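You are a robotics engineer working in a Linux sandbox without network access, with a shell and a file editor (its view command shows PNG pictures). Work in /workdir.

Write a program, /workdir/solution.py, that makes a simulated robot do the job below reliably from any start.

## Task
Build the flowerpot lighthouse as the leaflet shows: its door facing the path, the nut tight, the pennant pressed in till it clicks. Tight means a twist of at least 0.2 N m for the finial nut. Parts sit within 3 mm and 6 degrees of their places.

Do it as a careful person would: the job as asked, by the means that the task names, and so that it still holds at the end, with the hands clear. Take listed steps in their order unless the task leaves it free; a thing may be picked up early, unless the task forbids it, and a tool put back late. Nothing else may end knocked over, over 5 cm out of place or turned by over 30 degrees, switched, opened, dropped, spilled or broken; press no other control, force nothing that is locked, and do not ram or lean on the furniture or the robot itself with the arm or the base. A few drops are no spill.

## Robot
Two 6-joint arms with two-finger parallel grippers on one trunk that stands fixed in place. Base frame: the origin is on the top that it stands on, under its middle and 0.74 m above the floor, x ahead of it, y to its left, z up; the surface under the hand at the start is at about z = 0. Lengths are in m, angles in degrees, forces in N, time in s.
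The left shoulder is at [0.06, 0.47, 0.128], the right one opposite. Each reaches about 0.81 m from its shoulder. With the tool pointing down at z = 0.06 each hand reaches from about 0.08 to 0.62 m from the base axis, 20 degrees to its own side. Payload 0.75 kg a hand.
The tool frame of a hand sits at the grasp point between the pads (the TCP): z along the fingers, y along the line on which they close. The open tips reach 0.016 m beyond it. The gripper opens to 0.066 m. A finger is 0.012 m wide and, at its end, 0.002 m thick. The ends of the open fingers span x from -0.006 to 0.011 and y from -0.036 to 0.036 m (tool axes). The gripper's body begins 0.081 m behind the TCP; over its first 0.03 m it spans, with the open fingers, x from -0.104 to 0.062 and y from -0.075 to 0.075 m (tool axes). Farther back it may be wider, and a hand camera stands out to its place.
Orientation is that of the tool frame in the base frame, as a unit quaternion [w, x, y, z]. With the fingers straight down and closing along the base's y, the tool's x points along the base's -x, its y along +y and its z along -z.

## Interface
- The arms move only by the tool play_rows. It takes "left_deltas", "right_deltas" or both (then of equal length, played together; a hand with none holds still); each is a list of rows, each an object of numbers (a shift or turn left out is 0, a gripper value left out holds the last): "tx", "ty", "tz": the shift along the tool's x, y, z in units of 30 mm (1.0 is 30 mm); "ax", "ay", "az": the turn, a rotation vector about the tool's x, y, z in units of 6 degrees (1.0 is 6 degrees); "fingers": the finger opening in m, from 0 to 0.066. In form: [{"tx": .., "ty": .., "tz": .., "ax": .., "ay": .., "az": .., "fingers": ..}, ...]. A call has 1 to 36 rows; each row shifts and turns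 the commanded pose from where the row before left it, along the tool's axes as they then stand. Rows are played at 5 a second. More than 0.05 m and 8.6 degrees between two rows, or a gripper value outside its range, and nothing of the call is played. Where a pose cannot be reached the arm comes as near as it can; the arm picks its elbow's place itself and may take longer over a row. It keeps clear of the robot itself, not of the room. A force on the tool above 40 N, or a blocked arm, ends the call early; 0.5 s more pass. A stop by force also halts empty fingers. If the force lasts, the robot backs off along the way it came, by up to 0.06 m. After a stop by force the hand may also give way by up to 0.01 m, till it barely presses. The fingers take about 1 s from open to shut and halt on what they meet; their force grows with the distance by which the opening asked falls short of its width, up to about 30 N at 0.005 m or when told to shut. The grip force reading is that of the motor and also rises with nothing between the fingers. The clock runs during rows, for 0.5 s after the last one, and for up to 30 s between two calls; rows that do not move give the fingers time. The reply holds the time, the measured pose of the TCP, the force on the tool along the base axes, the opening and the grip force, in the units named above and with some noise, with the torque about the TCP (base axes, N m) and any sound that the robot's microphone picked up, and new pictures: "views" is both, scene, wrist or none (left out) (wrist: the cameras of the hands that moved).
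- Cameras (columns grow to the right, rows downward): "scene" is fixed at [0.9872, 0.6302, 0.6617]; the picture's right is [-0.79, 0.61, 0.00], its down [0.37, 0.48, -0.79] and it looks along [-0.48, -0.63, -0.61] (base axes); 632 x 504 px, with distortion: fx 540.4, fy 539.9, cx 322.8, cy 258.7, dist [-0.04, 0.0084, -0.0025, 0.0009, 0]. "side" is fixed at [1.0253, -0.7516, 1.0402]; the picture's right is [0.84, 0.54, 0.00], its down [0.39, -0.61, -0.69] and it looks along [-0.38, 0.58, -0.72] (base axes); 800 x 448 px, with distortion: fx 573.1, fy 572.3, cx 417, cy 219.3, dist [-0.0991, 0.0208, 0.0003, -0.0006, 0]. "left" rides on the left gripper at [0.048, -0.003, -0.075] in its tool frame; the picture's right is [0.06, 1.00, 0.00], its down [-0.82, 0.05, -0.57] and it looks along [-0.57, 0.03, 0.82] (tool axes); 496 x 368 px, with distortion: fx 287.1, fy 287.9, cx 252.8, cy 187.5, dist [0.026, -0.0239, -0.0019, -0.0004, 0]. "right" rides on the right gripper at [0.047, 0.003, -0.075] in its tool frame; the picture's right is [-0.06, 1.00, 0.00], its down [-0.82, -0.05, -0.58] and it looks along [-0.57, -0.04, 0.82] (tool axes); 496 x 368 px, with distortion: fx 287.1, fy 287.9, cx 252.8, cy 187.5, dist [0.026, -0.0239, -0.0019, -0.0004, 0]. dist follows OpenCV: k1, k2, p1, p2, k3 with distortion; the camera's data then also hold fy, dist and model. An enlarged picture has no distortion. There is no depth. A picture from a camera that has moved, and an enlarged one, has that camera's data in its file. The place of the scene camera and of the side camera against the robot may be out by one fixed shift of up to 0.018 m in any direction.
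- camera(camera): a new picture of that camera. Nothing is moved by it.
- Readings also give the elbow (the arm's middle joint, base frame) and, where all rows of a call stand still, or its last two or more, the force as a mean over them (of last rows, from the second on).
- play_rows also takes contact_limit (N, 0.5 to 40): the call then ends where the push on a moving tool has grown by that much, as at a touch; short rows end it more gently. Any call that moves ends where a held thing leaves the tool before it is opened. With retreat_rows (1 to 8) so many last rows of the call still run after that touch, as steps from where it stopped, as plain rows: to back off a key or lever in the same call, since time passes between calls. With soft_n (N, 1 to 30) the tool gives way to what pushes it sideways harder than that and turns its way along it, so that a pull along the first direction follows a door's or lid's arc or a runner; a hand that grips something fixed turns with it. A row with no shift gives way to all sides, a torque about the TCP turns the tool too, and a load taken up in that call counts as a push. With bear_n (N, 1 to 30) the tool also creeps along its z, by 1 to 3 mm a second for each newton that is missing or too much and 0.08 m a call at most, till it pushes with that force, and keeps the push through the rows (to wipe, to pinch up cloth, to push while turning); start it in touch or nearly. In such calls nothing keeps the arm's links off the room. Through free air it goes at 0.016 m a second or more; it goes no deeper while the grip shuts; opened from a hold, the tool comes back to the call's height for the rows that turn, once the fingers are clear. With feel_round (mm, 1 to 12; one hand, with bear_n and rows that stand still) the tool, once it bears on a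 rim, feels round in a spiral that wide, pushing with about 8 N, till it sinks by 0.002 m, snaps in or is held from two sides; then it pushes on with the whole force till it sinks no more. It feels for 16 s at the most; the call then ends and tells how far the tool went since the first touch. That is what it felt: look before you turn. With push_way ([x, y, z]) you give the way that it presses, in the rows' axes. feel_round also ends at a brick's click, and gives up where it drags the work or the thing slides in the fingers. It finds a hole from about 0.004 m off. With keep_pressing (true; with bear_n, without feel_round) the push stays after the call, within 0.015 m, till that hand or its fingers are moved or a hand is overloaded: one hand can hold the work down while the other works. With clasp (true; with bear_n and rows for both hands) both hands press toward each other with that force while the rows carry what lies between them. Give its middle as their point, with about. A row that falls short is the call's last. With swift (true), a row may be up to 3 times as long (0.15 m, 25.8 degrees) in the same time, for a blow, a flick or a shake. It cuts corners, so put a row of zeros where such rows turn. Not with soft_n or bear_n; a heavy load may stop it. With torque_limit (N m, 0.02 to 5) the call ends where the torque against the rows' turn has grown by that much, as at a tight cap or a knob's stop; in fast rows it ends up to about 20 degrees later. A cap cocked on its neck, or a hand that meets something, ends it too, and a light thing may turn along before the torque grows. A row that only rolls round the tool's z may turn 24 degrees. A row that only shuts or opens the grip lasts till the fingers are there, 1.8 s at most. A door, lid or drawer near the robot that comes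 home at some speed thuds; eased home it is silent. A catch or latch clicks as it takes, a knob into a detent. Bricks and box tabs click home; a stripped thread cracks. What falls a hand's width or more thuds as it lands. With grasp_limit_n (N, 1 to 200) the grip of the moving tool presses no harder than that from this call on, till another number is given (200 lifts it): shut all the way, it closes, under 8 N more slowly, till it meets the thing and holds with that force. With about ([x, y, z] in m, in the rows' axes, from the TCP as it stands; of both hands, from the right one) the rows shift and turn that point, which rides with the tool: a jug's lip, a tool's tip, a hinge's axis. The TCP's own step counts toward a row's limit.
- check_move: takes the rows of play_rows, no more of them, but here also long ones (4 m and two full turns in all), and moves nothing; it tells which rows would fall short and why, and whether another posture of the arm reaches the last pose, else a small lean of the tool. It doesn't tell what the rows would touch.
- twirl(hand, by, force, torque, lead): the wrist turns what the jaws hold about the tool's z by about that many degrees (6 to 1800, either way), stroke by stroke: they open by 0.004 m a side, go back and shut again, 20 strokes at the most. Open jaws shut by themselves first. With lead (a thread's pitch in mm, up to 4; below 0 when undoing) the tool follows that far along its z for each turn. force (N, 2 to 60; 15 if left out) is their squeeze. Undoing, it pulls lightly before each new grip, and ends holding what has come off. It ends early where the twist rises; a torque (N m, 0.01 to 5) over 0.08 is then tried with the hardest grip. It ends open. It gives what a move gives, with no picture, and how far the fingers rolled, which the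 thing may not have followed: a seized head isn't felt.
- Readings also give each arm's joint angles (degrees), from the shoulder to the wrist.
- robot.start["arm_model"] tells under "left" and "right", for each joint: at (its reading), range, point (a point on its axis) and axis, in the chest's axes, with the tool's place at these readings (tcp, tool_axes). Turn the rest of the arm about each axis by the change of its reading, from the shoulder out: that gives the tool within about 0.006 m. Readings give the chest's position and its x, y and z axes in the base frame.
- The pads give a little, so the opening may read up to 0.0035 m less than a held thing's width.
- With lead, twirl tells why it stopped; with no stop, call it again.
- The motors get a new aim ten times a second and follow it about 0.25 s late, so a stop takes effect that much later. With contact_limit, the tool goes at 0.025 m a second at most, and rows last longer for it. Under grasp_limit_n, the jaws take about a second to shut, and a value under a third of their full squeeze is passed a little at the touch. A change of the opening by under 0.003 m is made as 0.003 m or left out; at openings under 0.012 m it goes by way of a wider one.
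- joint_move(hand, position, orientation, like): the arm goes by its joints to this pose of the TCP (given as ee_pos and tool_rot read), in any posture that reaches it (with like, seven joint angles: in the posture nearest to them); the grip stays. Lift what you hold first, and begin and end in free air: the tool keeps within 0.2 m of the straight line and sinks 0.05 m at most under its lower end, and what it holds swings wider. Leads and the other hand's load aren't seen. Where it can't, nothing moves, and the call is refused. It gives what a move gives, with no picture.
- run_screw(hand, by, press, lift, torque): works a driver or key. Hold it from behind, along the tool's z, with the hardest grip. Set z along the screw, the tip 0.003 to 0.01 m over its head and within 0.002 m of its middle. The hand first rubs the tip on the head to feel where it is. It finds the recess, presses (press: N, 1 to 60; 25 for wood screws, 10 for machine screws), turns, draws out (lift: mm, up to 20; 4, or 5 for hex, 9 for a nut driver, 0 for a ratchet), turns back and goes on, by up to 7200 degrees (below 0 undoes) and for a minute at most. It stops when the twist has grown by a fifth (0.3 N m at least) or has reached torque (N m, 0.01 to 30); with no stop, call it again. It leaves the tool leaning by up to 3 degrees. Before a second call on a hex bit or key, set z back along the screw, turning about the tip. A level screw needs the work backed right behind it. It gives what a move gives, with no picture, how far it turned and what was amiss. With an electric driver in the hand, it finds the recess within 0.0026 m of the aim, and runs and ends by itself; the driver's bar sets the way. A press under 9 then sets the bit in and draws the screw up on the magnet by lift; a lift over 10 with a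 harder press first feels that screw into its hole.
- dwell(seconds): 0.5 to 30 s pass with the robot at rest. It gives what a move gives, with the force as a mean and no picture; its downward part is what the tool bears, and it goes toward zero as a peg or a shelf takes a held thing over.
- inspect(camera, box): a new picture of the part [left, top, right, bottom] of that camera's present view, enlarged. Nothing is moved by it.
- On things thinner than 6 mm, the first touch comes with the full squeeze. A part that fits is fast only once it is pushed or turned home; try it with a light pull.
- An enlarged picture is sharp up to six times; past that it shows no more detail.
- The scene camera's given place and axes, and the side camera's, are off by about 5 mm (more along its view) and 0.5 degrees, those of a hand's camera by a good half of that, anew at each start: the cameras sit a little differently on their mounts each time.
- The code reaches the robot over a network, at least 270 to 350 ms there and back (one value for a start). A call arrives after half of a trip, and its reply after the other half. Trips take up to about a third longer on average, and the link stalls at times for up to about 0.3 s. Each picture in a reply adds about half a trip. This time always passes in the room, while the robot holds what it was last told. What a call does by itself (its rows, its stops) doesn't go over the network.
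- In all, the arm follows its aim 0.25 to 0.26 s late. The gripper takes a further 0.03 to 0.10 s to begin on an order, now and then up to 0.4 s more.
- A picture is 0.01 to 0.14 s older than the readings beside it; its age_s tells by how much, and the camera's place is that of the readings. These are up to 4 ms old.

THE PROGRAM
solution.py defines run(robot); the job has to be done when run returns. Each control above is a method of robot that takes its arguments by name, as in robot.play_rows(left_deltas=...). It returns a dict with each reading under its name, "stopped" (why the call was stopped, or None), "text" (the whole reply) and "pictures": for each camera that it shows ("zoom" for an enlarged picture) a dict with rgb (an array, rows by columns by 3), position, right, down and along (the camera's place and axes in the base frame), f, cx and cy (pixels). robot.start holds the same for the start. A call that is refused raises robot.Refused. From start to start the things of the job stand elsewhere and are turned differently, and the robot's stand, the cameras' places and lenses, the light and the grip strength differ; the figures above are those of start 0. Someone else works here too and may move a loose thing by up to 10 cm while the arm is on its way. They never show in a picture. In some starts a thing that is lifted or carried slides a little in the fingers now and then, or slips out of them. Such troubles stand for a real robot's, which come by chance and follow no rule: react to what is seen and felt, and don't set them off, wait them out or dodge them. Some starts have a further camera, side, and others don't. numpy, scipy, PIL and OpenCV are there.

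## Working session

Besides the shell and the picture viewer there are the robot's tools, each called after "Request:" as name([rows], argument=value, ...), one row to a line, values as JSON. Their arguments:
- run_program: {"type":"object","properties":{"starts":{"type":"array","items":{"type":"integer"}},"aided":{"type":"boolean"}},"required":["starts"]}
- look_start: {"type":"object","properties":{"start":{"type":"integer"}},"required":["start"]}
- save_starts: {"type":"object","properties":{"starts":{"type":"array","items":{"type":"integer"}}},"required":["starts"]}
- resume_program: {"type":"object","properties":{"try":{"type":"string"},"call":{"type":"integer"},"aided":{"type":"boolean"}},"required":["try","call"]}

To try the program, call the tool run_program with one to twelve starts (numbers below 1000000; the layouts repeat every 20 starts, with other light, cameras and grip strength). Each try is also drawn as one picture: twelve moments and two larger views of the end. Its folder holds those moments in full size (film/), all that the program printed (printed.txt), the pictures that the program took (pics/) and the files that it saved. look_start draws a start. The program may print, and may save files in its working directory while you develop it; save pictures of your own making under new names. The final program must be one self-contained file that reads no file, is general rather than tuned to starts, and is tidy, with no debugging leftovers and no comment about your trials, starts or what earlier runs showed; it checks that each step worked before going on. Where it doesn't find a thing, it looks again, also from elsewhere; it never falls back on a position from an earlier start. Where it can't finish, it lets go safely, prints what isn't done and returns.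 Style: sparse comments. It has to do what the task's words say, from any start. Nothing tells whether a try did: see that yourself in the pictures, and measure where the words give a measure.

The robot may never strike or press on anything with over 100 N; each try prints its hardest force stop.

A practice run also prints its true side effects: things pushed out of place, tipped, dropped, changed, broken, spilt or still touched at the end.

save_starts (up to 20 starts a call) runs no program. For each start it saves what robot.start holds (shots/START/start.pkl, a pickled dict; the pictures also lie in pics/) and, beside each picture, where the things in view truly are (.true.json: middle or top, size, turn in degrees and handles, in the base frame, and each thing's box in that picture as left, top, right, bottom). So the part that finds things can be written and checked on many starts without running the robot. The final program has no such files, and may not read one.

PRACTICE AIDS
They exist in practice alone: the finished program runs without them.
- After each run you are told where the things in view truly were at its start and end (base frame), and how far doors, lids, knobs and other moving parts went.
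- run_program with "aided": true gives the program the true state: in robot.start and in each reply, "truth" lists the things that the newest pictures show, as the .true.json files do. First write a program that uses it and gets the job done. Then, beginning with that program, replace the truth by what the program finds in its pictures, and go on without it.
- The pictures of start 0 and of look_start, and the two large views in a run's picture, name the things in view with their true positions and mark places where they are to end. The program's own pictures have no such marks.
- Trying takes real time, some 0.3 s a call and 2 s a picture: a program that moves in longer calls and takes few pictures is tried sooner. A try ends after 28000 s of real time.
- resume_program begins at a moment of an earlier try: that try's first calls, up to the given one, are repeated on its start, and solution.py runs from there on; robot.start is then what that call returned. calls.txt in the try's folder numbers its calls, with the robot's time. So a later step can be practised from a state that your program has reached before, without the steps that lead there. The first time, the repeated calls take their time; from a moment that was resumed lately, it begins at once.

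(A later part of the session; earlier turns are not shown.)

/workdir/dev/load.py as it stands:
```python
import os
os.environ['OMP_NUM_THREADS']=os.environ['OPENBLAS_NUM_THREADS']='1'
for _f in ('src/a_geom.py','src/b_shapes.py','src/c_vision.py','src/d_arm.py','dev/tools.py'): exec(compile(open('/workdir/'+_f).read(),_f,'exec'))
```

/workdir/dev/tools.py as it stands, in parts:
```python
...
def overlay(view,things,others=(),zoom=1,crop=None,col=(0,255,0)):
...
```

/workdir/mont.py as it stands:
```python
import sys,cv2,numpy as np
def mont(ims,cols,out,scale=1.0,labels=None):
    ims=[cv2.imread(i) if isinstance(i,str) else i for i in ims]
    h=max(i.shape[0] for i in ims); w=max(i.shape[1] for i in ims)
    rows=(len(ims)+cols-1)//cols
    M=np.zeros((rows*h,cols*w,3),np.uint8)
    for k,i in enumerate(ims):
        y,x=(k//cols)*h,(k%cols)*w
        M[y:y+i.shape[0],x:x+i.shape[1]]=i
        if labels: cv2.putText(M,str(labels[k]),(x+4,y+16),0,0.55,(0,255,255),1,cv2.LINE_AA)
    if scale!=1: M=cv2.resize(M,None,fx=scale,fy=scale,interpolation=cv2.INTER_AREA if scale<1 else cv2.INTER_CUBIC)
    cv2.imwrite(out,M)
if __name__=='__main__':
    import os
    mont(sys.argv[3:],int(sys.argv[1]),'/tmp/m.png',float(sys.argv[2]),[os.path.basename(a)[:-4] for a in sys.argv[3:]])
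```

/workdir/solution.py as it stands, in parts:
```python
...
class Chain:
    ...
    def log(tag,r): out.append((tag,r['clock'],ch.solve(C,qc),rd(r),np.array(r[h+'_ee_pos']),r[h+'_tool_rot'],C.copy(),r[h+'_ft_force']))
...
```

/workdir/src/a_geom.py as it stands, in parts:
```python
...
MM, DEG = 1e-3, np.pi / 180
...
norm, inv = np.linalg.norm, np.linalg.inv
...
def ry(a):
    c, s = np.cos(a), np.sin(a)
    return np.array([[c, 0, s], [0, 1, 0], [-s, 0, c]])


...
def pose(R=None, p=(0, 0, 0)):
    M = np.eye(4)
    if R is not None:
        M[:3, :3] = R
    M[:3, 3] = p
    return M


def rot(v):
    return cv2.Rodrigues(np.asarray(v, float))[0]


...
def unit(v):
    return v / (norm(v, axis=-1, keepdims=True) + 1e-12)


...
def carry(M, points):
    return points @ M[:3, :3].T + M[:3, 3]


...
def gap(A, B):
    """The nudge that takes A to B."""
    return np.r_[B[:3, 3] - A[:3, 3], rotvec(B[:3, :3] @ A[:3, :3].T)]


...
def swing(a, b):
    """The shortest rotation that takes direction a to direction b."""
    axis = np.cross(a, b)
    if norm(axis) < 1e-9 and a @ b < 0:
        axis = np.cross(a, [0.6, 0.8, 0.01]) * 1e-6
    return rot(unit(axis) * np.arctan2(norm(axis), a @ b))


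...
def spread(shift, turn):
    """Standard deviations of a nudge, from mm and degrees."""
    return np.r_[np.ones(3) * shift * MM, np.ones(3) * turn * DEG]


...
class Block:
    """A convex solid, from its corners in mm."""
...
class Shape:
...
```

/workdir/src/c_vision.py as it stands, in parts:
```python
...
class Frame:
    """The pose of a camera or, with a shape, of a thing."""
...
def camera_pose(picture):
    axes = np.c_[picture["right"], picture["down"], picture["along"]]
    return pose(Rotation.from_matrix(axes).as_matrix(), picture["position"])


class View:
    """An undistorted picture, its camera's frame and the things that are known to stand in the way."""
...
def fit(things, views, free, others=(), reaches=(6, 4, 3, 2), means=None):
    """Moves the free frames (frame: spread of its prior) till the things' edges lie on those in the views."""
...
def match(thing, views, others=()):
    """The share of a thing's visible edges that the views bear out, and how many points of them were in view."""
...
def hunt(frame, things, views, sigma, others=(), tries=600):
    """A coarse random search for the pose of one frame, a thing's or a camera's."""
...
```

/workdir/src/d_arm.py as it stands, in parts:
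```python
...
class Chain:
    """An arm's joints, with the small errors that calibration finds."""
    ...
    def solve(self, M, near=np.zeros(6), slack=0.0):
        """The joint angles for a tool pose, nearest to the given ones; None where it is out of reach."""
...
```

```bash
cd /workdir; cat > /tmp/a.py <<'E'
exec(open('/workdir/dev/load.py').read())
out=pickle.load(open('runs/008_start1/id.pkl','rb'))
ch=Chain(1)
for tag,t,qc,q,p,w,C,f in out:
    M=pose(Rotation.from_quat([*w[1:],w[0]]).as_matrix(),p)
    print(tag,t,'dq',(qc-q)/DEG,'p',(p-out[0][4])*1000,'lag',(gap(M,C)/spread(1,1)).round(1),f)
E
python3 /tmp/a.py
```

```text
jm 1.9 dq [ 0.14 -0.49 -0.87  0.65 -0.59 -0.53] p [0. 0. 0.] lag [ 1.6  2.7 12.   0.9 -1.8  0.4] [-2.1, 0.4, -2.0]
dwell 3.8 dq [ 0.04 -0.49 -0.87  0.55 -0.29 -0.53] p [1.  0.3 0.7] lag [ 0.6  2.4 11.3  0.7 -1.6  0.3] [-1.4, -0.1, -0.1]
dwell 5.7 dq [ 0.04 -0.49 -0.77  0.55 -0.29 -0.53] p [1.1 0.4 0.9] lag [ 0.5  2.3 11.1  0.7 -1.6  0.3] [-0.9, 0.1, -0.3]
dwell 7.5 dq [ 0.04 -0.49 -0.77  0.55 -0.29 -0.53] p [1.2 0.5 1.1] lag [ 0.4  2.2 10.9  0.7 -1.5  0.3] [-2.0, -0.3, -1.0]
dwell 9.4 dq [ 0.04 -0.49 -0.67  0.55 -0.29 -0.53] p [1.3 0.7 1.3] lag [ 0.3  2.  10.7  0.7 -1.5  0.3] [-0.9, -0.2, 0.3]
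dwell 11.3 dq [ 0.04 -0.49 -0.67  0.55 -0.29 -0.53] p [1.4 0.8 1.4] lag [ 0.2  1.9 10.6  0.7 -1.5  0.3] [-1.1, -0.6, 0.3]
dwell 13.2 dq [ 0.04 -0.59 -0.67  0.55 -0.29 -0.53] p [1.5 0.8 1.5] lag [ 0.1  1.9 10.5  0.8 -1.5  0.4] [-0.8, 0.4, -0.3]
zero 14.2 dq [ 0.04 -0.59 -0.67  0.55 -0.29 -0.53] p [1.5 0.9 1.5] lag [ 0.1  1.8 10.5  0.8 -1.5  0.4] [-0.3, 0.8, -0.5]
zero 15.3 dq [ 0.04 -0.59 -0.67  0.55 -0.29 -0.53] p [1.6 0.9 1.6] lag [ 0.   1.8 10.4  0.8 -1.5  0.4] [-1.0, -0.5, 0.6]
zero 16.4 dq [ 0.04 -0.59 -0.67  0.55 -0.29 -0.53] p [1.6 1.  1.6] lag [ 0.   1.7 10.4  0.6 -1.4  0.3] [0.0, -0.7, 0.4]
zero 17.4 dq [ 0.04 -0.59 -0.57  0.55 -0.29 -0.53] p [1.6 1.  1.7] lag [ 0.   1.7 10.3  0.6 -1.4  0.3] [-0.7, 0.0, 0.0]
zero 18.5 dq [ 0.04 -0.59 -0.57  0.55 -0.19 -0.53] p [1.7 1.1 1.7] lag [-0.1  1.6 10.3  0.6 -1.4  0.3] [-1.3, -0.2, 0.3]
zero 19.6 dq [ 0.04 -0.59 -0.57  0.55 -0.19 -0.43] p [1.7 1.1 1.7] lag [-0.1  1.6 10.3  0.6 -1.4  0.3] [-0.9, -0.8, -0.2]
zero 20.7 dq [ 0.04 -0.59 -0.57  0.55 -0.19 -0.43] p [1.7 1.2 1.7] lag [-0.1  1.5 10.3  0.6 -1.4  0.3] [-0.6, -0.9, 0.2]
zero 21.8 dq [ 0.04 -0.59 -0.57  0.55 -0.19 -0.43] p [1.7 1.2 1.8] lag [-0.1  1.5 10.2  0.6 -1.4  0.3] [-1.7, -1.0, 0.4]
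tiny 22.8 dq [ 0.04 -0.59 -0.56  0.55 -0.2  -0.43] p [1.8 1.2 1.8] lag [-0.2  1.5 10.1  0.6 -1.4  0.3] [-0.3, -0.8, -0.3]
tiny 23.9 dq [ 0.04 -0.59 -0.55  0.55 -0.2  -0.44] p [1.6 1.5 2. ] lag [ 0.   1.2  9.9  0.6 -1.4  0.3] [-1.1, 0.5, -0.3]
tiny 24.9 dq [ 0.04 -0.59 -0.54  0.56 -0.21 -0.44] p [1.6 1.5 2. ] lag [ 0.   1.2  9.9  0.6 -1.4  0.3] [-1.6, -0.5, -1.4]
tiny 26.0 dq [ 0.04 -0.6  -0.53  0.56 -0.22 -0.45] p [1.6 1.5 2. ] lag [ 0.   1.2  9.8  0.6 -1.4  0.3] [-0.5, 0.4, -0.9]
tiny 27.2 dq [ 0.04 -0.6  -0.52  0.56 -0.23 -0.45] p [1.7 1.6 2. ] lag [-0.1  1.1  9.8  0.6 -1.4  0.3] [-0.1, -0.2, 0.4]
tiny 28.3 dq [ 0.04 -0.6  -0.51  0.57 -0.24 -0.46] p [1.7 1.6 2. ] lag [-0.1  1.1  9.7  0.6 -1.4  0.3] [-0.5, -0.3, 0.2]
tiny 29.4 dq [ 0.04 -0.6  -0.5   0.57 -0.25 -0.46] p [1.7 1.6 2. ] lag [-0.1  1.1  9.7  0.6 -1.4  0.3] [0.3, 0.0, -0.2]
tiny 30.4 dq [ 0.04 -0.6  -0.49  0.57 -0.26 -0.47] p [1.7 1.7 2. ] lag [-0.1  1.   9.6  0.6 -1.4  0.3] [-0.2, 0.5, -0.5]
down1 31.5 dq [ 0.04 -0.61 -0.28  0.63 -0.33 -0.58] p [2.3 1.4 2.3] lag [-0.7  1.3  8.3  0.6 -1.3  0.3] [0.2, 0.3, -0.2]
down1 32.5 dq [ 0.04 -0.61 -0.18  0.59 -0.4  -0.58] p [2.3 1.8 1.5] lag [-0.7  0.9  8.1  0.6 -1.3  0.2] [1.6, 0.9, 1.2]
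down1 33.6 dq [ 0.04 -0.62 -0.08  0.55 -0.47 -0.59] p [2.5 1.8 1.4] lag [-0.9  0.9  7.2  0.6 -1.1  0.4] [-0.1, -0.4, 0.5]
down1 34.7 dq [ 0.04 -0.73  0.12  0.62 -0.54 -0.7 ] p [2.7 1.8 1.4] lag [-1.1  0.9  6.2  0.6 -1.1  0.4] [0.0, 0.2, -0.3]
down1 35.7 dq [-0.06 -0.74  0.12  0.68 -0.41 -0.71] p [2.7 1.7 0. ] lag [-1.1  1.   6.6  0.5 -1.1  0.3] [1.3, -0.2, 1.6]
down1 36.8 dq [-0.06 -0.74  0.21  0.64 -0.48 -0.82] p [ 2.7  1.8 -0.1] lag [-1.1  0.9  5.7  0.5 -1.1  0.3] [0.0, 0.4, 1.1]
down1 37.9 dq [-0.06 -0.75  0.01  0.7  -0.45 -0.73] p [ 2.7  1.7 -3.2] lag [-1.1  1.   7.8  0.6 -1.3  0.5] [0.5, 0.4, 1.6]
down1 39.0 dq [-0.06 -0.75  0.01  0.77 -0.32 -0.84] p [ 2.7  1.7 -4. ] lag [-1.1  1.   7.6  0.5 -1.2  0.4] [0.4, 0.5, 1.0]
down1 40.1 dq [-0.06 -0.76 -0.1   0.63 -0.29 -0.75] p [ 3.   1.8 -5.4] lag [-1.4  0.9  8.   0.6 -1.1  0.4] [1.3, -0.1, 0.6]
down1 41.2 dq [-0.06 -0.76 -0.2   0.7  -0.16 -0.76] p [ 2.9  1.4 -7.2] lag [-1.3  1.3  8.8  0.5 -1.2  0.4] [1.7, 0.6, 1.0]
down1 42.2 dq [-0.06 -0.76 -0.01  0.76 -0.33 -0.87] p [ 2.8  1.5 -7.5] lag [-1.2  1.2  8.1  0.6 -1.3  0.5] [1.1, -0.9, 0.5]
down1 43.3 dq [-0.06 -0.76  0.09  0.73 -0.4  -0.78] p [ 2.8  1.8 -7.5] lag [-1.2  0.9  7.1  0.6 -1.1  0.4] [0.7, 0.8, 0.7]
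down1 44.4 dq [-0.06 -0.76 -0.02  0.69 -0.37 -0.69] p [ 2.7  2.1 -8.9] lag [-1.1  0.6  7.5  0.6 -1.1  0.4] [1.4, -0.4, 1.4]
down1 45.4 dq [-0.06 -0.77  0.07  0.66 -0.44 -0.7 ] p [  2.4   2.3 -10. ] lag [-0.8  0.4  7.6  0.6 -1.3  0.2] [1.6, 0.7, -0.1]
down1 46.5 dq [-0.06 -0.77  0.16  0.73 -0.61 -0.81] p [  2.3   2.3 -10.3] lag [-0.7  0.4  6.9  0.6 -1.3  0.2] [1.2, 0.1, 1.8]
down1 47.5 dq [-0.06 -0.76 -0.15  0.59 -0.38 -0.63] p [  2.1   2.  -12.9] lag [-0.5  0.7  8.5  0.6 -1.3  0.2] [1.0, -0.3, -0.1]
down1 48.6 dq [-0.06 -0.76  0.04  0.66 -0.44 -0.74] p [  2.3   2.  -13. ] lag [-0.7  0.7  7.6  0.6 -1.3  0.2] [0.0, 0.4, 1.5]
down1 49.6 dq [-0.06 -0.76  0.03  0.63 -0.51 -0.75] p [  2.    2.3 -14. ] lag [-0.4  0.4  7.6  0.6 -1.3  0.2] [0.7, 1.0, 1.4]
down1 50.7 dq [-0.06 -0.76 -0.08  0.7  -0.48 -0.77] p [  2.3   1.9 -15.5] lag [-0.7  0.8  8.1  0.6 -1.3  0.3] [1.3, 1.0, 1.3]
down1 51.9 dq [-0.06 -0.76  0.01  0.67 -0.45 -0.78] p [  2.4   2.  -16.2] lag [-0.8  0.7  7.8  0.6 -1.4  0.3] [1.2, 0.2, 1.4]
down1 52.9 dq [-0.06 -0.75 -0.11  0.64 -0.41 -0.7 ] p [  2.    2.2 -17.8] lag [-0.4  0.5  8.4  0.6 -1.4  0.3] [1.3, 0.0, 1.0]
down1 54.0 dq [-0.06 -0.75 -0.02  0.71 -0.38 -0.81] p [  2.2   2.2 -17.9] lag [-0.6  0.5  7.5  0.6 -1.3  0.3] [0.0, 0.4, 0.9]
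down1 55.1 dq [-0.06 -0.74  0.16  0.68 -0.45 -0.93] p [  2.5   2.3 -17.8] lag [-0.9  0.4  6.4  0.6 -1.3  0.3] [1.1, 0.6, 1.9]
down1 56.1 dq [-0.06 -0.74  0.05  0.65 -0.41 -0.74] p [  2.2   2.2 -19.8] lag [-0.6  0.5  7.4  0.5 -1.3  0.3] [1.1, 0.5, 0.5]
dwell 58.0 dq [-0.06 -0.74 -0.05  0.65 -0.41 -0.74] p [  2.1   2.2 -20.2] lag [-0.5  0.5  7.8  0.6 -1.4  0.3] [0.1, 1.1, 1.0]
dwell 59.9 dq [-0.06 -0.74 -0.05  0.65 -0.41 -0.74] p [  2.    2.2 -20.6] lag [-0.4  0.5  8.2  0.6 -1.4  0.3] [1.2, 0.5, 1.0]
dwell 61.7 dq [-0.06 -0.74 -0.15  0.65 -0.41 -0.74] p [  1.9   2.2 -20.8] lag [-0.3  0.5  8.4  0.6 -1.4  0.3] [0.5, 0.2, 0.9]
dwell 63.6 dq [-0.06 -0.74 -0.15  0.65 -0.41 -0.74] p [  1.8   2.2 -21. ] lag [-0.2  0.5  8.6  0.6 -1.4  0.3] [1.5, 0.2, 0.9]
dwell 65.4 dq [-0.06 -0.74 -0.15  0.65 -0.41 -0.74] p [  1.8   2.4 -21.2] lag [-0.2  0.3  8.8  0.6 -1.4  0.2] [0.0, 0.6, 0.5]
dwell 67.3 dq [-0.06 -0.74 -0.25  0.65 -0.41 -0.74] p [  1.7   2.4 -21.3] lag [-0.1  0.3  8.9  0.6 -1.5  0.1] [0.8, 0.1, 1.0]
up1 68.4 dq [-0.06 -0.74 -0.44  0.58 -0.25 -0.63] p [  1.7   2.4 -21.4] lag [-0.1  0.3 10.   0.6 -1.4  0.3] [0.8, 0.2, 0.4]
up1 69.6 dq [-0.06 -0.75 -0.62  0.51 -0.18 -0.51] p [  1.3   2.3 -21.7] lag [ 0.3  0.4 11.3  0.6 -1.6  0.1] [0.0, -0.4, -1.0]
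up1 70.8 dq [-0.06 -0.75 -0.81  0.44 -0.11 -0.4 ] p [  0.9   2.2 -21.8] lag [ 0.7  0.5 12.4  0.6 -1.6  0.1] [-0.4, -0.4, -0.8]
up1 71.8 dq [-0.06 -0.76 -0.89  0.37 -0.05 -0.28] p [  0.6   2.2 -21.8] lag [ 1.   0.5 13.4  0.7 -1.7  0.1] [-0.3, -0.1, -0.8]
up1 72.9 dq [-0.06 -0.76 -1.08  0.3  -0.08 -0.17] p [  0.2   2.1 -21.9] lag [ 1.4  0.6 14.5  0.7 -1.9 -0. ] [-0.7, -0.6, -0.7]
up1 73.9 dq [-0.06 -0.76 -1.07  0.33 -0.01 -0.05] p [  0.4   2.  -20.9] lag [ 1.2  0.7 14.5  0.7 -1.7  0.1] [-0.8, -1.1, -0.8]
up1 75.0 dq [-0.06 -0.76 -1.06  0.26 -0.04 -0.04] p [  0.5   2.  -19.7] lag [ 1.1  0.7 14.3  0.8 -1.7 -0.1] [-1.2, -0.4, -1.7]
up1 76.2 dq [-0.06 -0.76 -1.15  0.29 -0.18 -0.03] p [  0.    2.  -19.5] lag [ 1.6  0.7 15.1  0.9 -1.8 -0.1] [-1.0, -0.8, -1.0]
up1 77.2 dq [-0.06 -0.77 -0.94  0.33 -0.31 -0.11] p [  0.2   2.  -17.3] lag [ 1.4  0.7 13.9  0.8 -1.7 -0.1] [-1.7, 0.1, -1.7]
up1 78.3 dq [-0.06 -0.77 -1.13  0.36 -0.14 -0.  ] p [  0.3   2.  -17. ] lag [ 1.3  0.7 14.6  0.8 -1.7 -0.1] [-1.0, -0.4, -1.7]
up1 79.5 dq [-0.06 -0.76 -0.82  0.39 -0.17 -0.19] p [  0.9   2.2 -14. ] lag [ 0.7  0.5 12.6  0.8 -1.5  0.1] [-1.3, -0.8, -0.7]
up1 80.6 dq [-0.06 -0.76 -0.91  0.43 -0.1  -0.08] p [  0.7   2.1 -14. ] lag [ 0.9  0.6 13.6  0.8 -1.6  0.1] [-0.5, -1.3, -2.2]
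up1 81.7 dq [-0.06 -0.76 -0.91  0.36 -0.13  0.03] p [  0.8   2.2 -12.6] lag [ 0.8  0.5 13.2  0.8 -1.5 -0. ] [-1.5, -0.4, -1.7]
up1 82.8 dq [-0.06 -0.76 -1.    0.4  -0.06 -0.16] p [  0.9   1.9 -12.1] lag [ 0.7  0.8 13.7  0.8 -1.7  0.1] [-1.6, -0.6, -0.9]
up1 83.9 dq [-0.06 -0.76 -1.1   0.43  0.01 -0.05] p [  0.8   2.  -11.8] lag [ 0.8  0.7 14.4  0.9 -1.6 -0. ] [-1.3, -0.8, -1.3]
up1 85.0 dq [-0.06 -0.75 -1.09  0.37 -0.02 -0.14] p [  0.7   1.9 -10.8] lag [ 0.9  0.8 14.4  0.8 -1.7  0.1] [-1.6, -0.6, -1.7]
turn 86.1 dq [-0.08 -0.68 -1.22  0.36  0.16 -0.04] p [  0.7   1.9 -10.5] lag [ 0.9  0.8 14.1  0.9 -1.5 -0. ] [-1.2, -0.7, -1.5]
turn 87.2 dq [-0.1  -0.61 -0.85  0.35 -0.15  0.06] p [ 0.5  2.4 -7.9] lag [ 1.1  0.3 11.5  0.8 -1.3 -0.2] [-2.2, 0.3, -2.2]
turn 88.2 dq [-0.12 -0.54 -0.98  0.24  0.04  0.16] p [ 0.4  2.7 -7.5] lag [ 1.2  0.  11.1  0.7 -1.2 -0.1] [-1.1, -0.3, -1.5]
turn 89.3 dq [-0.13 -0.47 -1.01  0.23  0.23  0.26] p [ 0.5  2.7 -7.4] lag [ 1.1  0.  11.   0.7 -1.1 -0.1] [-2.0, -0.5, -0.1]
turn 90.4 dq [-0.15 -0.4  -1.04  0.22 -0.08  0.35] p [-0.3  2.6 -7.2] lag [ 1.9  0.1 10.8  0.7 -1.1 -0.4] [-3.2, -0.8, -1.6]
turn 91.4 dq [-0.17 -0.33 -1.07  0.31  0.1   0.45] p [-0.1  2.4 -7.2] lag [ 1.7  0.3 10.8  0.8 -0.9 -0.4] [-1.8, -0.5, -0.8]
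turn 92.4 dq [-0.19 -0.46 -0.6   0.4  -0.31 -0.25] p [-0.1  2.8 -5.9] lag [ 1.7 -0.1  9.5  0.7 -1.4 -0. ] [-2.1, -1.3, -2.2]
turn 93.5 dq [-0.2  -0.49 -0.73  0.39 -0.22 -0.26] p [ 0.   2.8 -5.8] lag [ 1.6 -0.1  9.4  0.7 -1.3 -0. ] [-2.9, -1.2, -0.6]
turn 94.6 dq [-0.22 -0.42 -0.77  0.38 -0.03 -0.16] p [ 0.1  2.9 -5.7] lag [ 1.5 -0.2  9.3  0.7 -1.  -0. ] [-1.1, -0.4, -0.5]
turn 95.6 dq [-0.24 -0.35 -0.9   0.37  0.15 -0.07] p [ 0.2  2.9 -5.8] lag [ 1.4 -0.2  9.4  0.7 -1.  -0.1] [-2.2, -0.2, -1.8]
turn 96.7 dq [-0.26 -0.48 -0.93  0.37  0.04  0.03] p [ 0.2  2.8 -7.1] lag [ 1.4 -0.1 10.7  0.8 -1.1 -0.2] [-3.1, -1.0, -1.8]
turn 97.8 dq [-0.27 -0.41 -0.96  0.36  0.23  0.13] p [ 0.4  2.8 -7. ] lag [ 1.2 -0.1 10.6  0.8 -0.9 -0.2] [-1.6, -0.6, -1.0]
down10 100.6 dq [-0.07 -0.44 -0.31 -0.03 -0.37  0.04] p [  0.7   3.1 -12.6] lag [ 0.9 -0.4  6.2  0.3 -1.  -0.3] [-0.3, 0.1, 0.9]
down10 103.5 dq [-0.07 -0.61 -0.13  0.13 -0.54 -0.08] p [  0.7   3.2 -23.5] lag [ 0.9 -0.5  7.1  0.4 -1.2 -0.2] [1.1, 0.3, 1.5]
down10 106.4 dq [-0.07 -0.52 -0.14  0.14 -0.59 -0.14] p [  0.4   3.  -32.8] lag [ 1.2 -0.3  6.4  0.4 -1.1 -0.2] [1.5, 0.3, 0.7]
down10 109.3 dq [-0.07 -0.37 -0.21  0.1  -0.52 -0.05] p [ -0.1   2.9 -41.9] lag [ 1.7 -0.2  5.5  0.3 -1.1 -0.3] [0.8, 0.3, 0.6]
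down10 112.1 dq [-0.07 -0.25 -0.26  0.03 -0.53 -0.01] p [ -0.6   2.8 -51. ] lag [ 2.2 -0.1  4.6  0.3 -0.9 -0.3] [0.0, 0.2, 1.3]
down10 115.0 dq [-0.07 -0.27 -0.27  0.02 -0.51  0.07] p [ -0.4   2.8 -60.9] lag [ 2.  -0.1  4.5  0.2 -0.8 -0.4] [0.1, 0.4, 0.9]
```

```bash
cd /workdir
cat > /tmp/a.py <<'E'
exec(open('/workdir/dev/load.py').read())
for run in ('005_start8','006_start1'):
    L=pickle.load(open(f'runs/{run}/log.pkl','rb')); n=0
    for i,(m,k,r) in enumerate(L):
        if m in('inspect','camera'): n+=1
        if (run[2]=='5' and 32<n<42) or (run[2]=='6' and i>118): print(run,i,m,str(k)[:150],r.get('right_opening'),r.get('left_opening'))
E
python3 /tmp/a.py; ls runs/005_start8/pics | sed -n 60,110p | tr '\n' ' '; ls runs/006_start1/pics
```

```text
005_start8 37 camera {'camera': 'left'} None None
005_start8 38 joint_move {'hand': 'left', 'position': [0.45218628514201065, 0.3203769279522972, 0.27501543517629234], 'orientation': [0.08586718696465567, 0.6369136370566969,  0.066 0.066
005_start8 39 dwell {'seconds': 0.5} 0.066 0.066
005_start8 40 camera {'camera': 'left'} None None
005_start8 41 joint_move {'hand': 'left', 'position': [0.4472738177482267, 0.09996389899597014, 0.23337266198811876], 'orientation': [0.17370179181170864, 0.5660954278673279,  0.066 0.066
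005_start8 42 dwell {'seconds': 0.5} 0.066 0.066
005_start8 43 camera {'camera': 'left'} None None
005_start8 44 joint_move {'hand': 'left', 'position': [0.4898245121406189, 0.2739032659731523, 0.17491011367261758], 'orientation': [0.22245539459842578, 0.5583199977032877, 0 0.066 0.066
005_start8 45 dwell {'seconds': 0.5} 0.066 0.066
005_start8 46 camera {'camera': 'left'} None None
005_start8 47 joint_move {'hand': 'left', 'position': [0.36134744743460157, 0.23997301493798748, 0.2435882198561301], 'orientation': [0.09012581276617235, 0.44227703318596373, 0.066 0.066
005_start8 48 dwell {'seconds': 0.5} 0.066 0.066
005_start8 49 camera {'camera': 'left'} None None
005_start8 50 joint_move {'hand': 'left', 'position': [0.3912563806300792, 0.175035279159194, 0.19117596165240536], 'orientation': [0.2537442627213817, 0.43839279539083026, 0. 0.066 0.066
005_start8 51 dwell {'seconds': 0.5} 0.066 0.066
005_start8 52 camera {'camera': 'left'} None None
005_start8 53 joint_move {'hand': 'left', 'position': [0.36110667307051636, 0.14799873106002434, 0.20475454584976419], 'orientation': [0.1266119577976222, 0.6245883212558142,  0.066 0.066
005_start8 54 dwell {'seconds': 0.5} 0.066 0.066
005_start8 55 camera {'camera': 'left'} None None
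005_start8 56 joint_move {'hand': 'left', 'position': [0.4978058482344854, 0.24192784265641462, 0.2060594773410628], 'orientation': [0.11659973910594278, 0.6666731618596825, 0 0.066 0.066
005_start8 57 dwell {'seconds': 0.5} 0.066 0.066
005_start8 58 camera {'camera': 'left'} None None
005_start8 59 joint_move {'hand': 'left', 'position': [0.42494099754862147, 0.21548062952042932, 0.17551859506491793], 'orientation': [0.2538768666302969, 0.44670166686184687, 0.066 0.066
005_start8 60 dwell {'seconds': 0.5} 0.066 0.066
005_start8 61 camera {'camera': 'left'} None None
005_start8 62 joint_move {'hand': 'left', 'position': [0.3739061137542835, 0.14687274855921675, 0.24920670923072694], 'orientation': [0.08241682497765546, 0.40358795963295746, 0.066 0.066
005_start8 63 dwell {'seconds': 0.5} 0.066 0.066
031_zoom.png 032_zoom.json 032_zoom.png 033_zoom.json 033_zoom.png 034_zoom.json 034_zoom.png 035_zoom.json 035_zoom.png 037_zoom.json 037_zoom.png 038_zoom.json 038_zoom.png 041_left.json 041_left.png 045_left.json 045_left.png 049_left.json 049_left.png 052_left.json 052_left.png 056_left.json 056_left.png 060_left.json 060_left.png 063_left.json 063_left.png 067_left.json 067_left.png 071_left.json 071_left.png 075_left.json 075_left.png 078_left.json 078_left.png 082_left.json 082_left.png 085_left.json 085_left.png 089_left.json 089_left.png 093_left.json 093_left.png 096_left.json 096_left.png 100_left.json 100_left.png 103_left.json 103_left.png 107_left.json 107_left.png 000_left.json
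000_left.png
000_right.json
000_right.png
000_scene.json
000_scene.png
000_side.json
000_side.png
123_left.json
123_left.png
124_left.json
124_left.png
126_left.json
126_left.png
127_left.json
127_left.png
128_zoom.json
128_zoom.png
132_right.json
132_right.png
133_right.json
133_right.png
134_right.json
134_right.png
135_right.json
135_right.png
136_zoom.json
136_zoom.png
```

```bash
cd /workdir; cat src/a_geom.py src/d_arm.py > solution.py; cat >> solution.py <<'E'
import pickle,time
def run(robot):
    h='right'; ch=Chain(1); out=[]
    P=robot.start['pictures']['scene']; eye=np.array(P['position'])
    p=np.array([0.5,-0.1,0.2]); to=unit(eye-p)
    robot.joint_move(hand='left',position=[0.3,0.6,0.3],orientation=[0,0,1,0])
    def box(p,rad):
        d=p-P['position']; z=d@P['along']; u=P['cx']+P['f']*(d@P['right'])/z; v=P['cy']+P['f']*(d@P['down'])/z
        H,W=P['rgb'].shape[:2]; r=P['f']*rad/z
        return [int(np.clip(x,0,m)) for x,m in zip((u-r*W/H,v-r,u+r*W/H,v+r),(W,H,W,H))]
    p=np.array([0.45,-0.27,0.27]); to=unit(eye-p)
    for d in([0,1,0],[1,0,0],[-1,0,0],[0,0,1]):
        best=None
        for a in np.arange(0,360,10)*DEG:
            M=pose(rot(to*a)@swing(np.array(d,float),to),p); q=ch.solve(M)
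            if q is not None and M[2,2]<0.75:
                c=norm(q-np.array([0.5,0,1.5,0,.7,0]))
                if best is None or c<best[0]: best=c,M,q
        if best is None: print('none',d); continue
        _,M,q=best; x,y,z,w=Rotation.from_matrix(M[:3,:3]).as_quat()
        robot.joint_move(hand=h,position=p.tolist(),orientation=[w,x,y,z],like=np.insert(q/DEG,2,0).tolist())
        for f in(0.066,0.02,0.0):
            r=robot.play_rows(right_deltas=[{'fingers':f}]*4)
            Z=[robot.inspect(camera='scene',box=box(carry(M,np.array([0,0,-z])),rad))['pictures']['zoom'] for z,rad in(((.09,.15),(.03,.07)) if f!=0.02 else ((.03,.07),))]
            W=robot.camera(camera='right')['pictures']['right']
            out.append((d,f,{k:v for k,v in r.items() if k!='pictures'},Z,W))
    pickle.dump(out,open('id.pkl','wb'))
E
```

```text
(no output)
```

Request:
run_program(starts=[1])

```text
start 1: the program crashed; ended at 43 s after 38 calls; force stops 0; side effects: none; picture: runs/009_start1/film.png
truly, at the start (base frame, m): lighthouse base middle [0.525, -0.007, 0.116], turned -57.0 degrees; large tower pot middle [0.435, -0.274, 0.04], turned 127.0 degrees; medium tower pot middle [0.458, -0.401, 0.036], turned -43.0 degrees; small tower pot middle [0.627, -0.3, 0.032], turned -77.0 degrees; wooden spacer middle [0.56, -0.397, 0.028], turned 104.0 degrees; wooden spacer middle [0.553, -0.243, 0.028], turned 75.0 degrees; gallery saucer middle [0.404, 0.279, 0.016], turned -108.0 degrees; lamp bead middle [0.344, 0.389, 0.011], turned 81.0 degrees; lantern tube middle [0.528, 0.194, 0.025], turned -41.0 degrees; lantern roof middle [0.485, 0.266, 0.019], turned -65.0 degrees; toy hut middle [0.614, 0.199, 0.029], turned -87.0 degrees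; toy tree middle [0.543, 0.384, 0.04], turned 112.0 degrees; finial nut middle [0.463, 0.379, 0.022], turned 162.0 degrees; blue pennant middle [0.621, 0.33, 0.013], turned 160.0 degrees; leaflet middle [0.187, -0.047, 0.133], turned 94.0 degrees; ware board middle [0.5, 0.27, 0.012], turned 90.0 degrees
truly, at the end (base frame, m): lighthouse base middle [0.525, -0.007, 0.116], turned -57.0 degrees; large tower pot middle [0.435, -0.274, 0.04], turned 127.0 degrees; medium tower pot middle [0.458, -0.401, 0.036], turned -43.0 degrees; small tower pot middle [0.627, -0.3, 0.032], turned -77.0 degrees; wooden spacer middle [0.56, -0.397, 0.028], turned 104.0 degrees; wooden spacer middle [0.553, -0.243, 0.028], turned 75.0 degrees; gallery saucer middle [0.404, 0.279, 0.016], turned -108.0 degrees; lamp bead middle [0.344, 0.389, 0.011], turned 81.0 degrees; lantern tube middle [0.528, 0.194, 0.025], turned -41.0 degrees; lantern roof middle [0.485, 0.266, 0.019], turned -65.0 degrees; toy hut middle [0.614, 0.199, 0.029], turned -87.0 degrees; toy tree middle [0.543, 0.384, 0.04], turned 112.0 degrees; finial nut middle [0.463, 0.379, 0.022], turned 162.0 degrees; blue pennant middle [0.621, 0.33, 0.013], turned 160.0 degrees; ware board middle [0.501, -0.297, 0.005], turned 91.0 degrees; tea towel middle [0.317, 0.554, 0.018], its own corners [[0.324, 0.54, 0.001], [0.37, 0.646, 0.005], [0.362, 0.639, 0.014], [0.209, 0.478, 0.001]], 30% lying open
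Traceback (most recent call last):
  File "solution.py", line 367, in run
    robot.joint_move(hand=h,position=p.tolist(),orientation=[w,x,y,z],like=np.insert(q/DEG,2,0).tolist())
    ~~~~~~~~~~~~~~~~^^^^^^^^^^^^^^^^^^^^^^^^^^^^^^^^^^^^^^^^^^^^^^^^^^^^^^^^^^^^^^^^^^^^^^^^^^^^^^^^^^^^^
Refused: it found no way there; nothing moved
```

```bash
cd /workdir; ls runs/009_start1/pics/*.png | tr '\n' ' '; cat runs/009_start1/calls.txt | head -20 | cut -c1-200; python3 mont.py 3 1 $(ls runs/009_start1/pics/*zoom.png | sed -n '1p;2p;5p;6p;7p;10p;11p;12p;15p')
```

```text
runs/009_start1/pics/000_left.png runs/009_start1/pics/000_right.png runs/009_start1/pics/000_scene.png runs/009_start1/pics/000_side.png runs/009_start1/pics/005_zoom.png runs/009_start1/pics/006_zoom.png runs/009_start1/pics/007_right.png runs/009_start1/pics/009_zoom.png runs/009_start1/pics/010_right.png runs/009_start1/pics/013_zoom.png runs/009_start1/pics/014_zoom.png runs/009_start1/pics/015_right.png runs/009_start1/pics/019_zoom.png runs/009_start1/pics/020_zoom.png runs/009_start1/pics/021_right.png runs/009_start1/pics/023_zoom.png runs/009_start1/pics/024_right.png runs/009_start1/pics/027_zoom.png runs/009_start1/pics/028_zoom.png runs/009_start1/pics/029_right.png runs/009_start1/pics/033_zoom.png runs/009_start1/pics/034_zoom.png runs/009_start1/pics/035_right.png runs/009_start1/pics/037_zoom.png runs/009_start1/pics/038_right.png runs/009_start1/pics/041_zoom.png runs/009_start1/pics/042_zoom.png runs/009_start1/pics/043_right.png 1 2.5 s joint_move
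2 4.6 s joint_move
3 6.2 s play_rows
4 6.6 s inspect
5 7.1 s inspect
6 7.7 s camera
7 10.1 s play_rows
8 10.5 s inspect
9 11.1 s camera
10 13.3 s play_rows
11 13.7 s inspect
12 14.3 s inspect
13 14.8 s camera
14 17.1 s joint_move
15 19.6 s play_rows
16 19.9 s inspect
17 20.5 s inspect
18 21.0 s camera
19 23.5 s play_rows
20 23.9 s inspect
```

View /tmp/m.png

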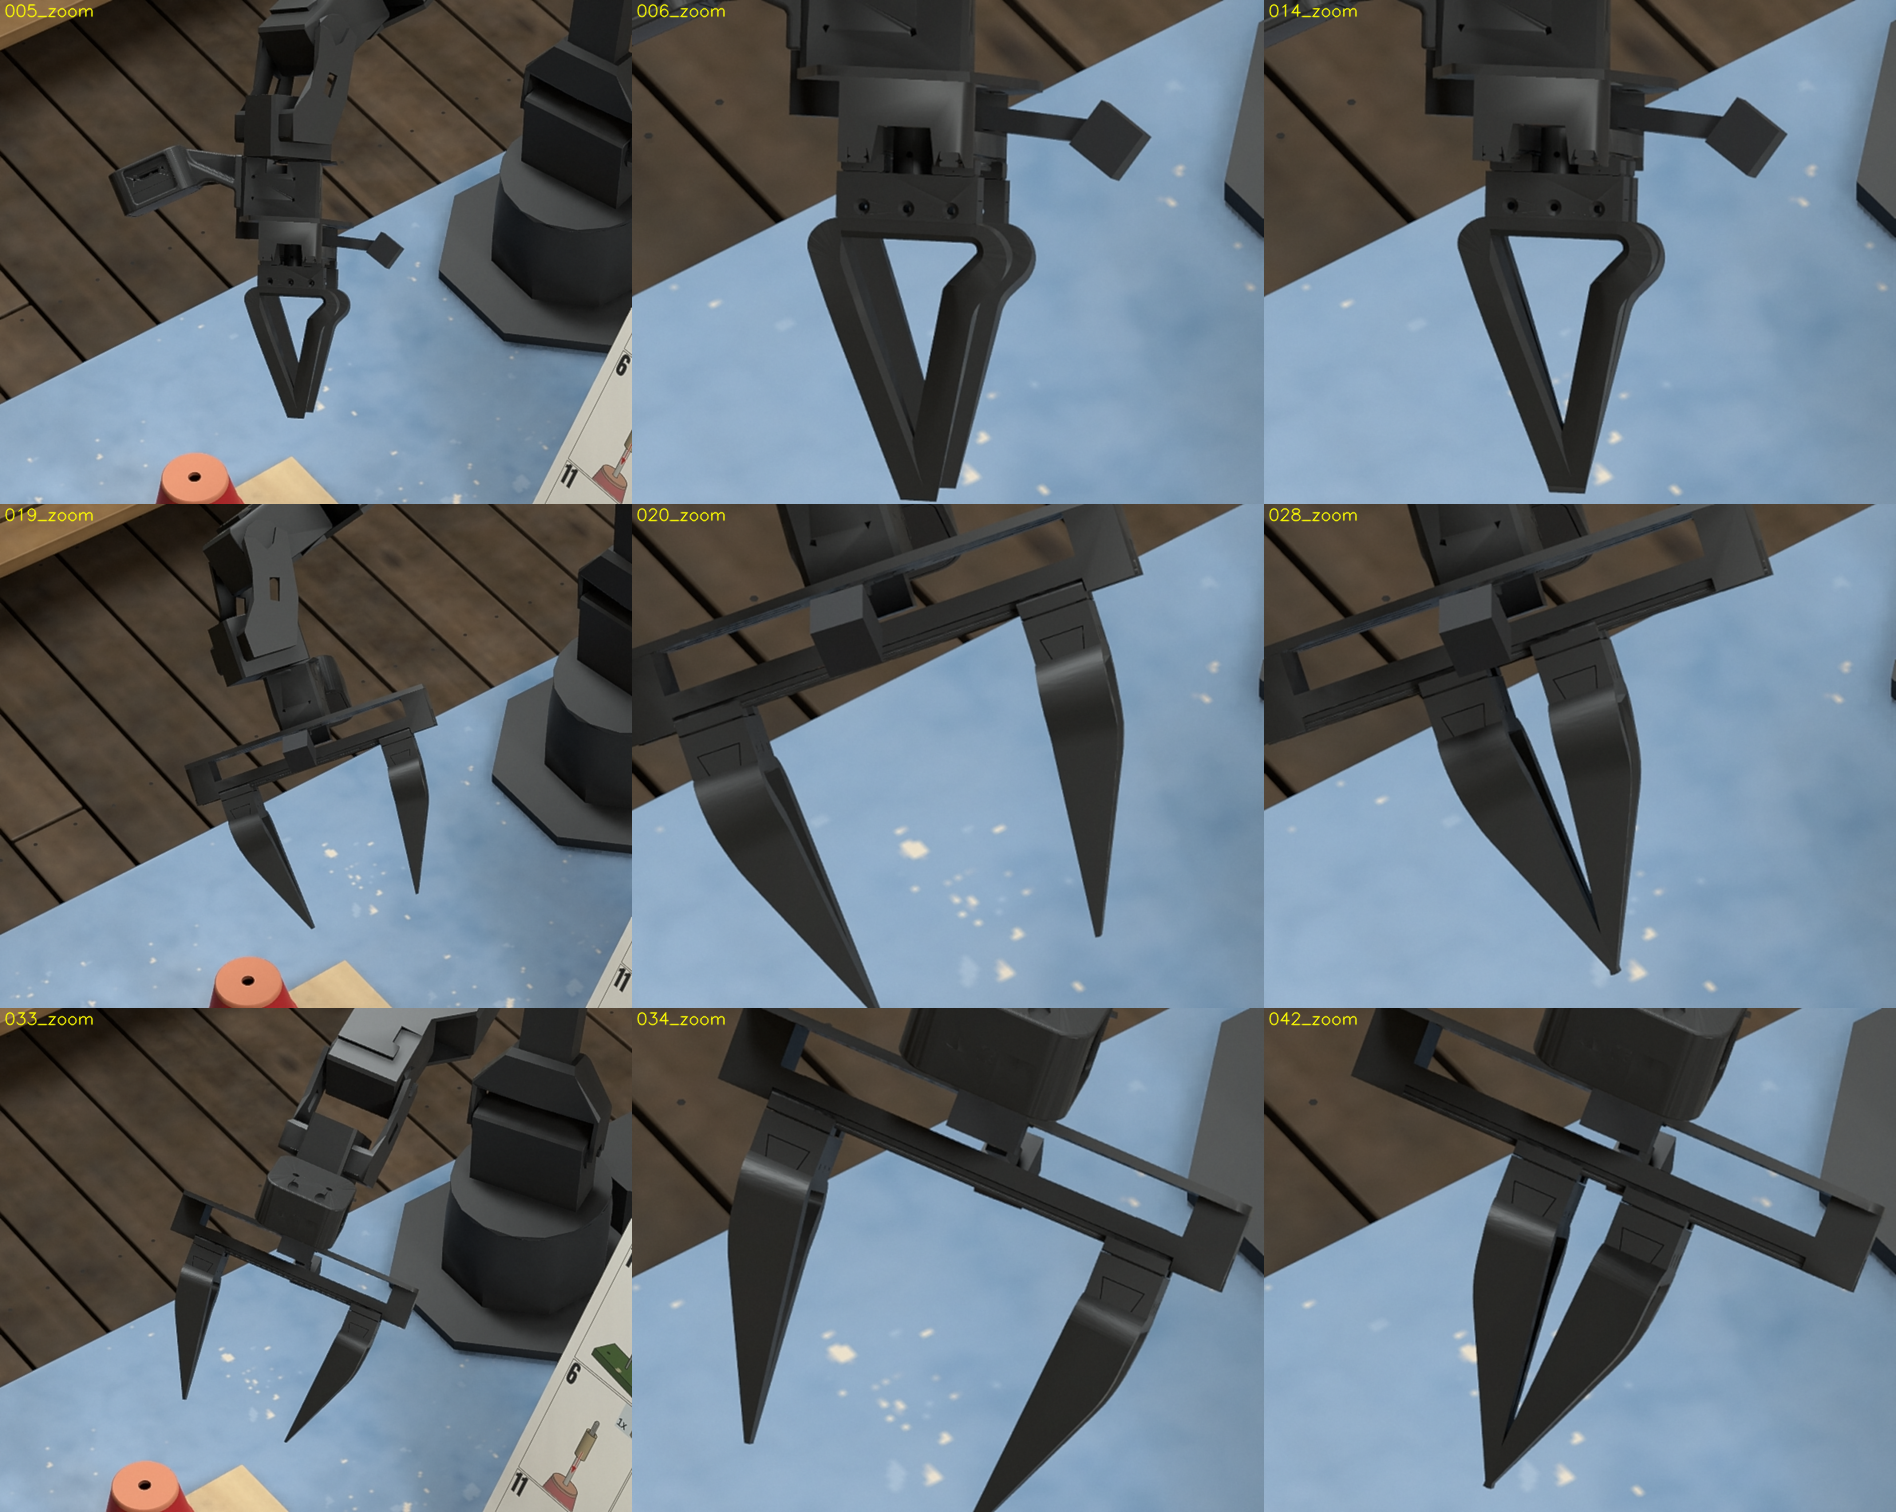

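```bash
cd /workdir; cat > dev/grip.py <<'E'
exec(open('/workdir/dev/load.py').read())
from scipy.optimize import least_squares
def pic(f):
    d=json.load(open(f+'.json')); d['rgb']=cv2.imread(f+'.png')[:,:,::-1]; return d
R='runs/009_start1/pics/'
P0=pic(R+'000_scene'); eye=np.array(P0['position']); p=np.array([0.45,-0.27,0.27]); to=unit(eye-p); ch=Chain(1); Ms=[]
for d in([0,1,0],[1,0,0],[-1,0,0]):
    best=None
    for a in np.arange(0,360,10)*DEG:
        M=pose(rot(to*a)@swing(np.array(d,float),to),p); q=ch.solve(M)
        if q is not None and M[2,2]<0.75:
            c=norm(q-np.array([0.5,0,1.5,0,.7,0]))
            if best is None or c<best[0]: best=c,M,q
    Ms.append(best[1])
sets=[[(5,.066),(6,.066),(9,.02),(14,0)],[(19,.066),(20,.066),(23,.02),(28,0)],[(33,.066),(34,.066),(37,.02),(42,0)]]
D=dict(t0=-1.5,t1=8.5,a0=-26,a1=21,za=-50,zb=-42,ia=5,oa=26,zo=-44,l1=29,zl=-54,y0=0,th=2,bz0=-106,bz1=-81,bx=18,by=73,fx=20,fy=24,cx=53,cz=-82,cs=8)
def solids(D,w):
    g=type('G',(),D); out=[]
    for s in(-1,1):
        rows=[(g.t0,g.t1,0,g.th,16),(g.a0,g.a0,g.ia,g.oa,g.za),(g.a1,g.a1,g.ia,g.oa,g.zb),(g.a0+2,g.a1,g.ia,g.oa,-60),(-20,-20,g.ia,g.oa,g.zo)]
        out.append([(x,s*(y+g.y0+w*500),z) for x0,x1,y0,y1,z in rows for x in(x0,x1) for y in(y0,y1)])
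        out.append([(x,s*(y+g.y0+w*500),z) for x,z in((g.a1,g.zb),(g.l1,g.zl+4),(g.l1,g.zl-4),(g.a1,-62),(0,-55)) for y in(g.ia,g.oa)])
        out.append([(x,s*(y+g.y0+w*500),z) for x in(-g.fx,g.fx) for z in(-60,g.bz1) for y in(g.ia,g.fy)])
    out.append(list(itertools.product((-g.bx,g.bx),(-g.by,g.by),(g.bz0,g.bz1))))
    out.append(np.array(list(itertools.product(*[(-g.cs,g.cs)]*3)))@ry(-35*DEG).T+[g.cx,0,g.cz])
    return [np.array(o,float) for o in out]
def shape(D,w): return Shape(*[Block(o,'black') for o in solids(D,w)])
V=[[(View(pic(R+'%03d_zoom'%n),Frame(camera_pose(pic(R+'%03d_zoom'%n)))),w) for n,w in s] for s in sets]
if __name__=='__main__':
    for k,(M,vs) in enumerate(zip(Ms,V)):
        t=Frame(M,shape(D,.066)); views=[v for v,w in vs[:2]]; best=None
        for i in range(6):
            t.pose=M; hunt(t,[t],views,spread(12,4)); fit([t],views,{t:spread(4,3)}); s=match(t,views)[0]
            if best is None or s>best[0]: best=s,t.pose
        Ms[k]=best[1]; print(best[0],gap(M,Ms[k])/spread(1,1))
    pickle.dump(Ms,open('/tmp/Ms.pkl','wb'))
    mont([overlay(v,[Frame(M,shape(D,w))]) for M,vs in zip(Ms,V) for v,w in (vs[0],vs[1],vs[3])],3,'/tmp/m.png')
E
python3 dev/grip.py
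```

```text
0.4055269497400865 [  4.15 -11.47 -29.31  -3.77   7.43  -2.05]
0.4161345063190458 [  4.5    0.94 -22.78   5.     0.39  -0.52]
0.44144862878878893 [ 16.61   0.41 -24.87  -0.41   3.08  -1.86]
```

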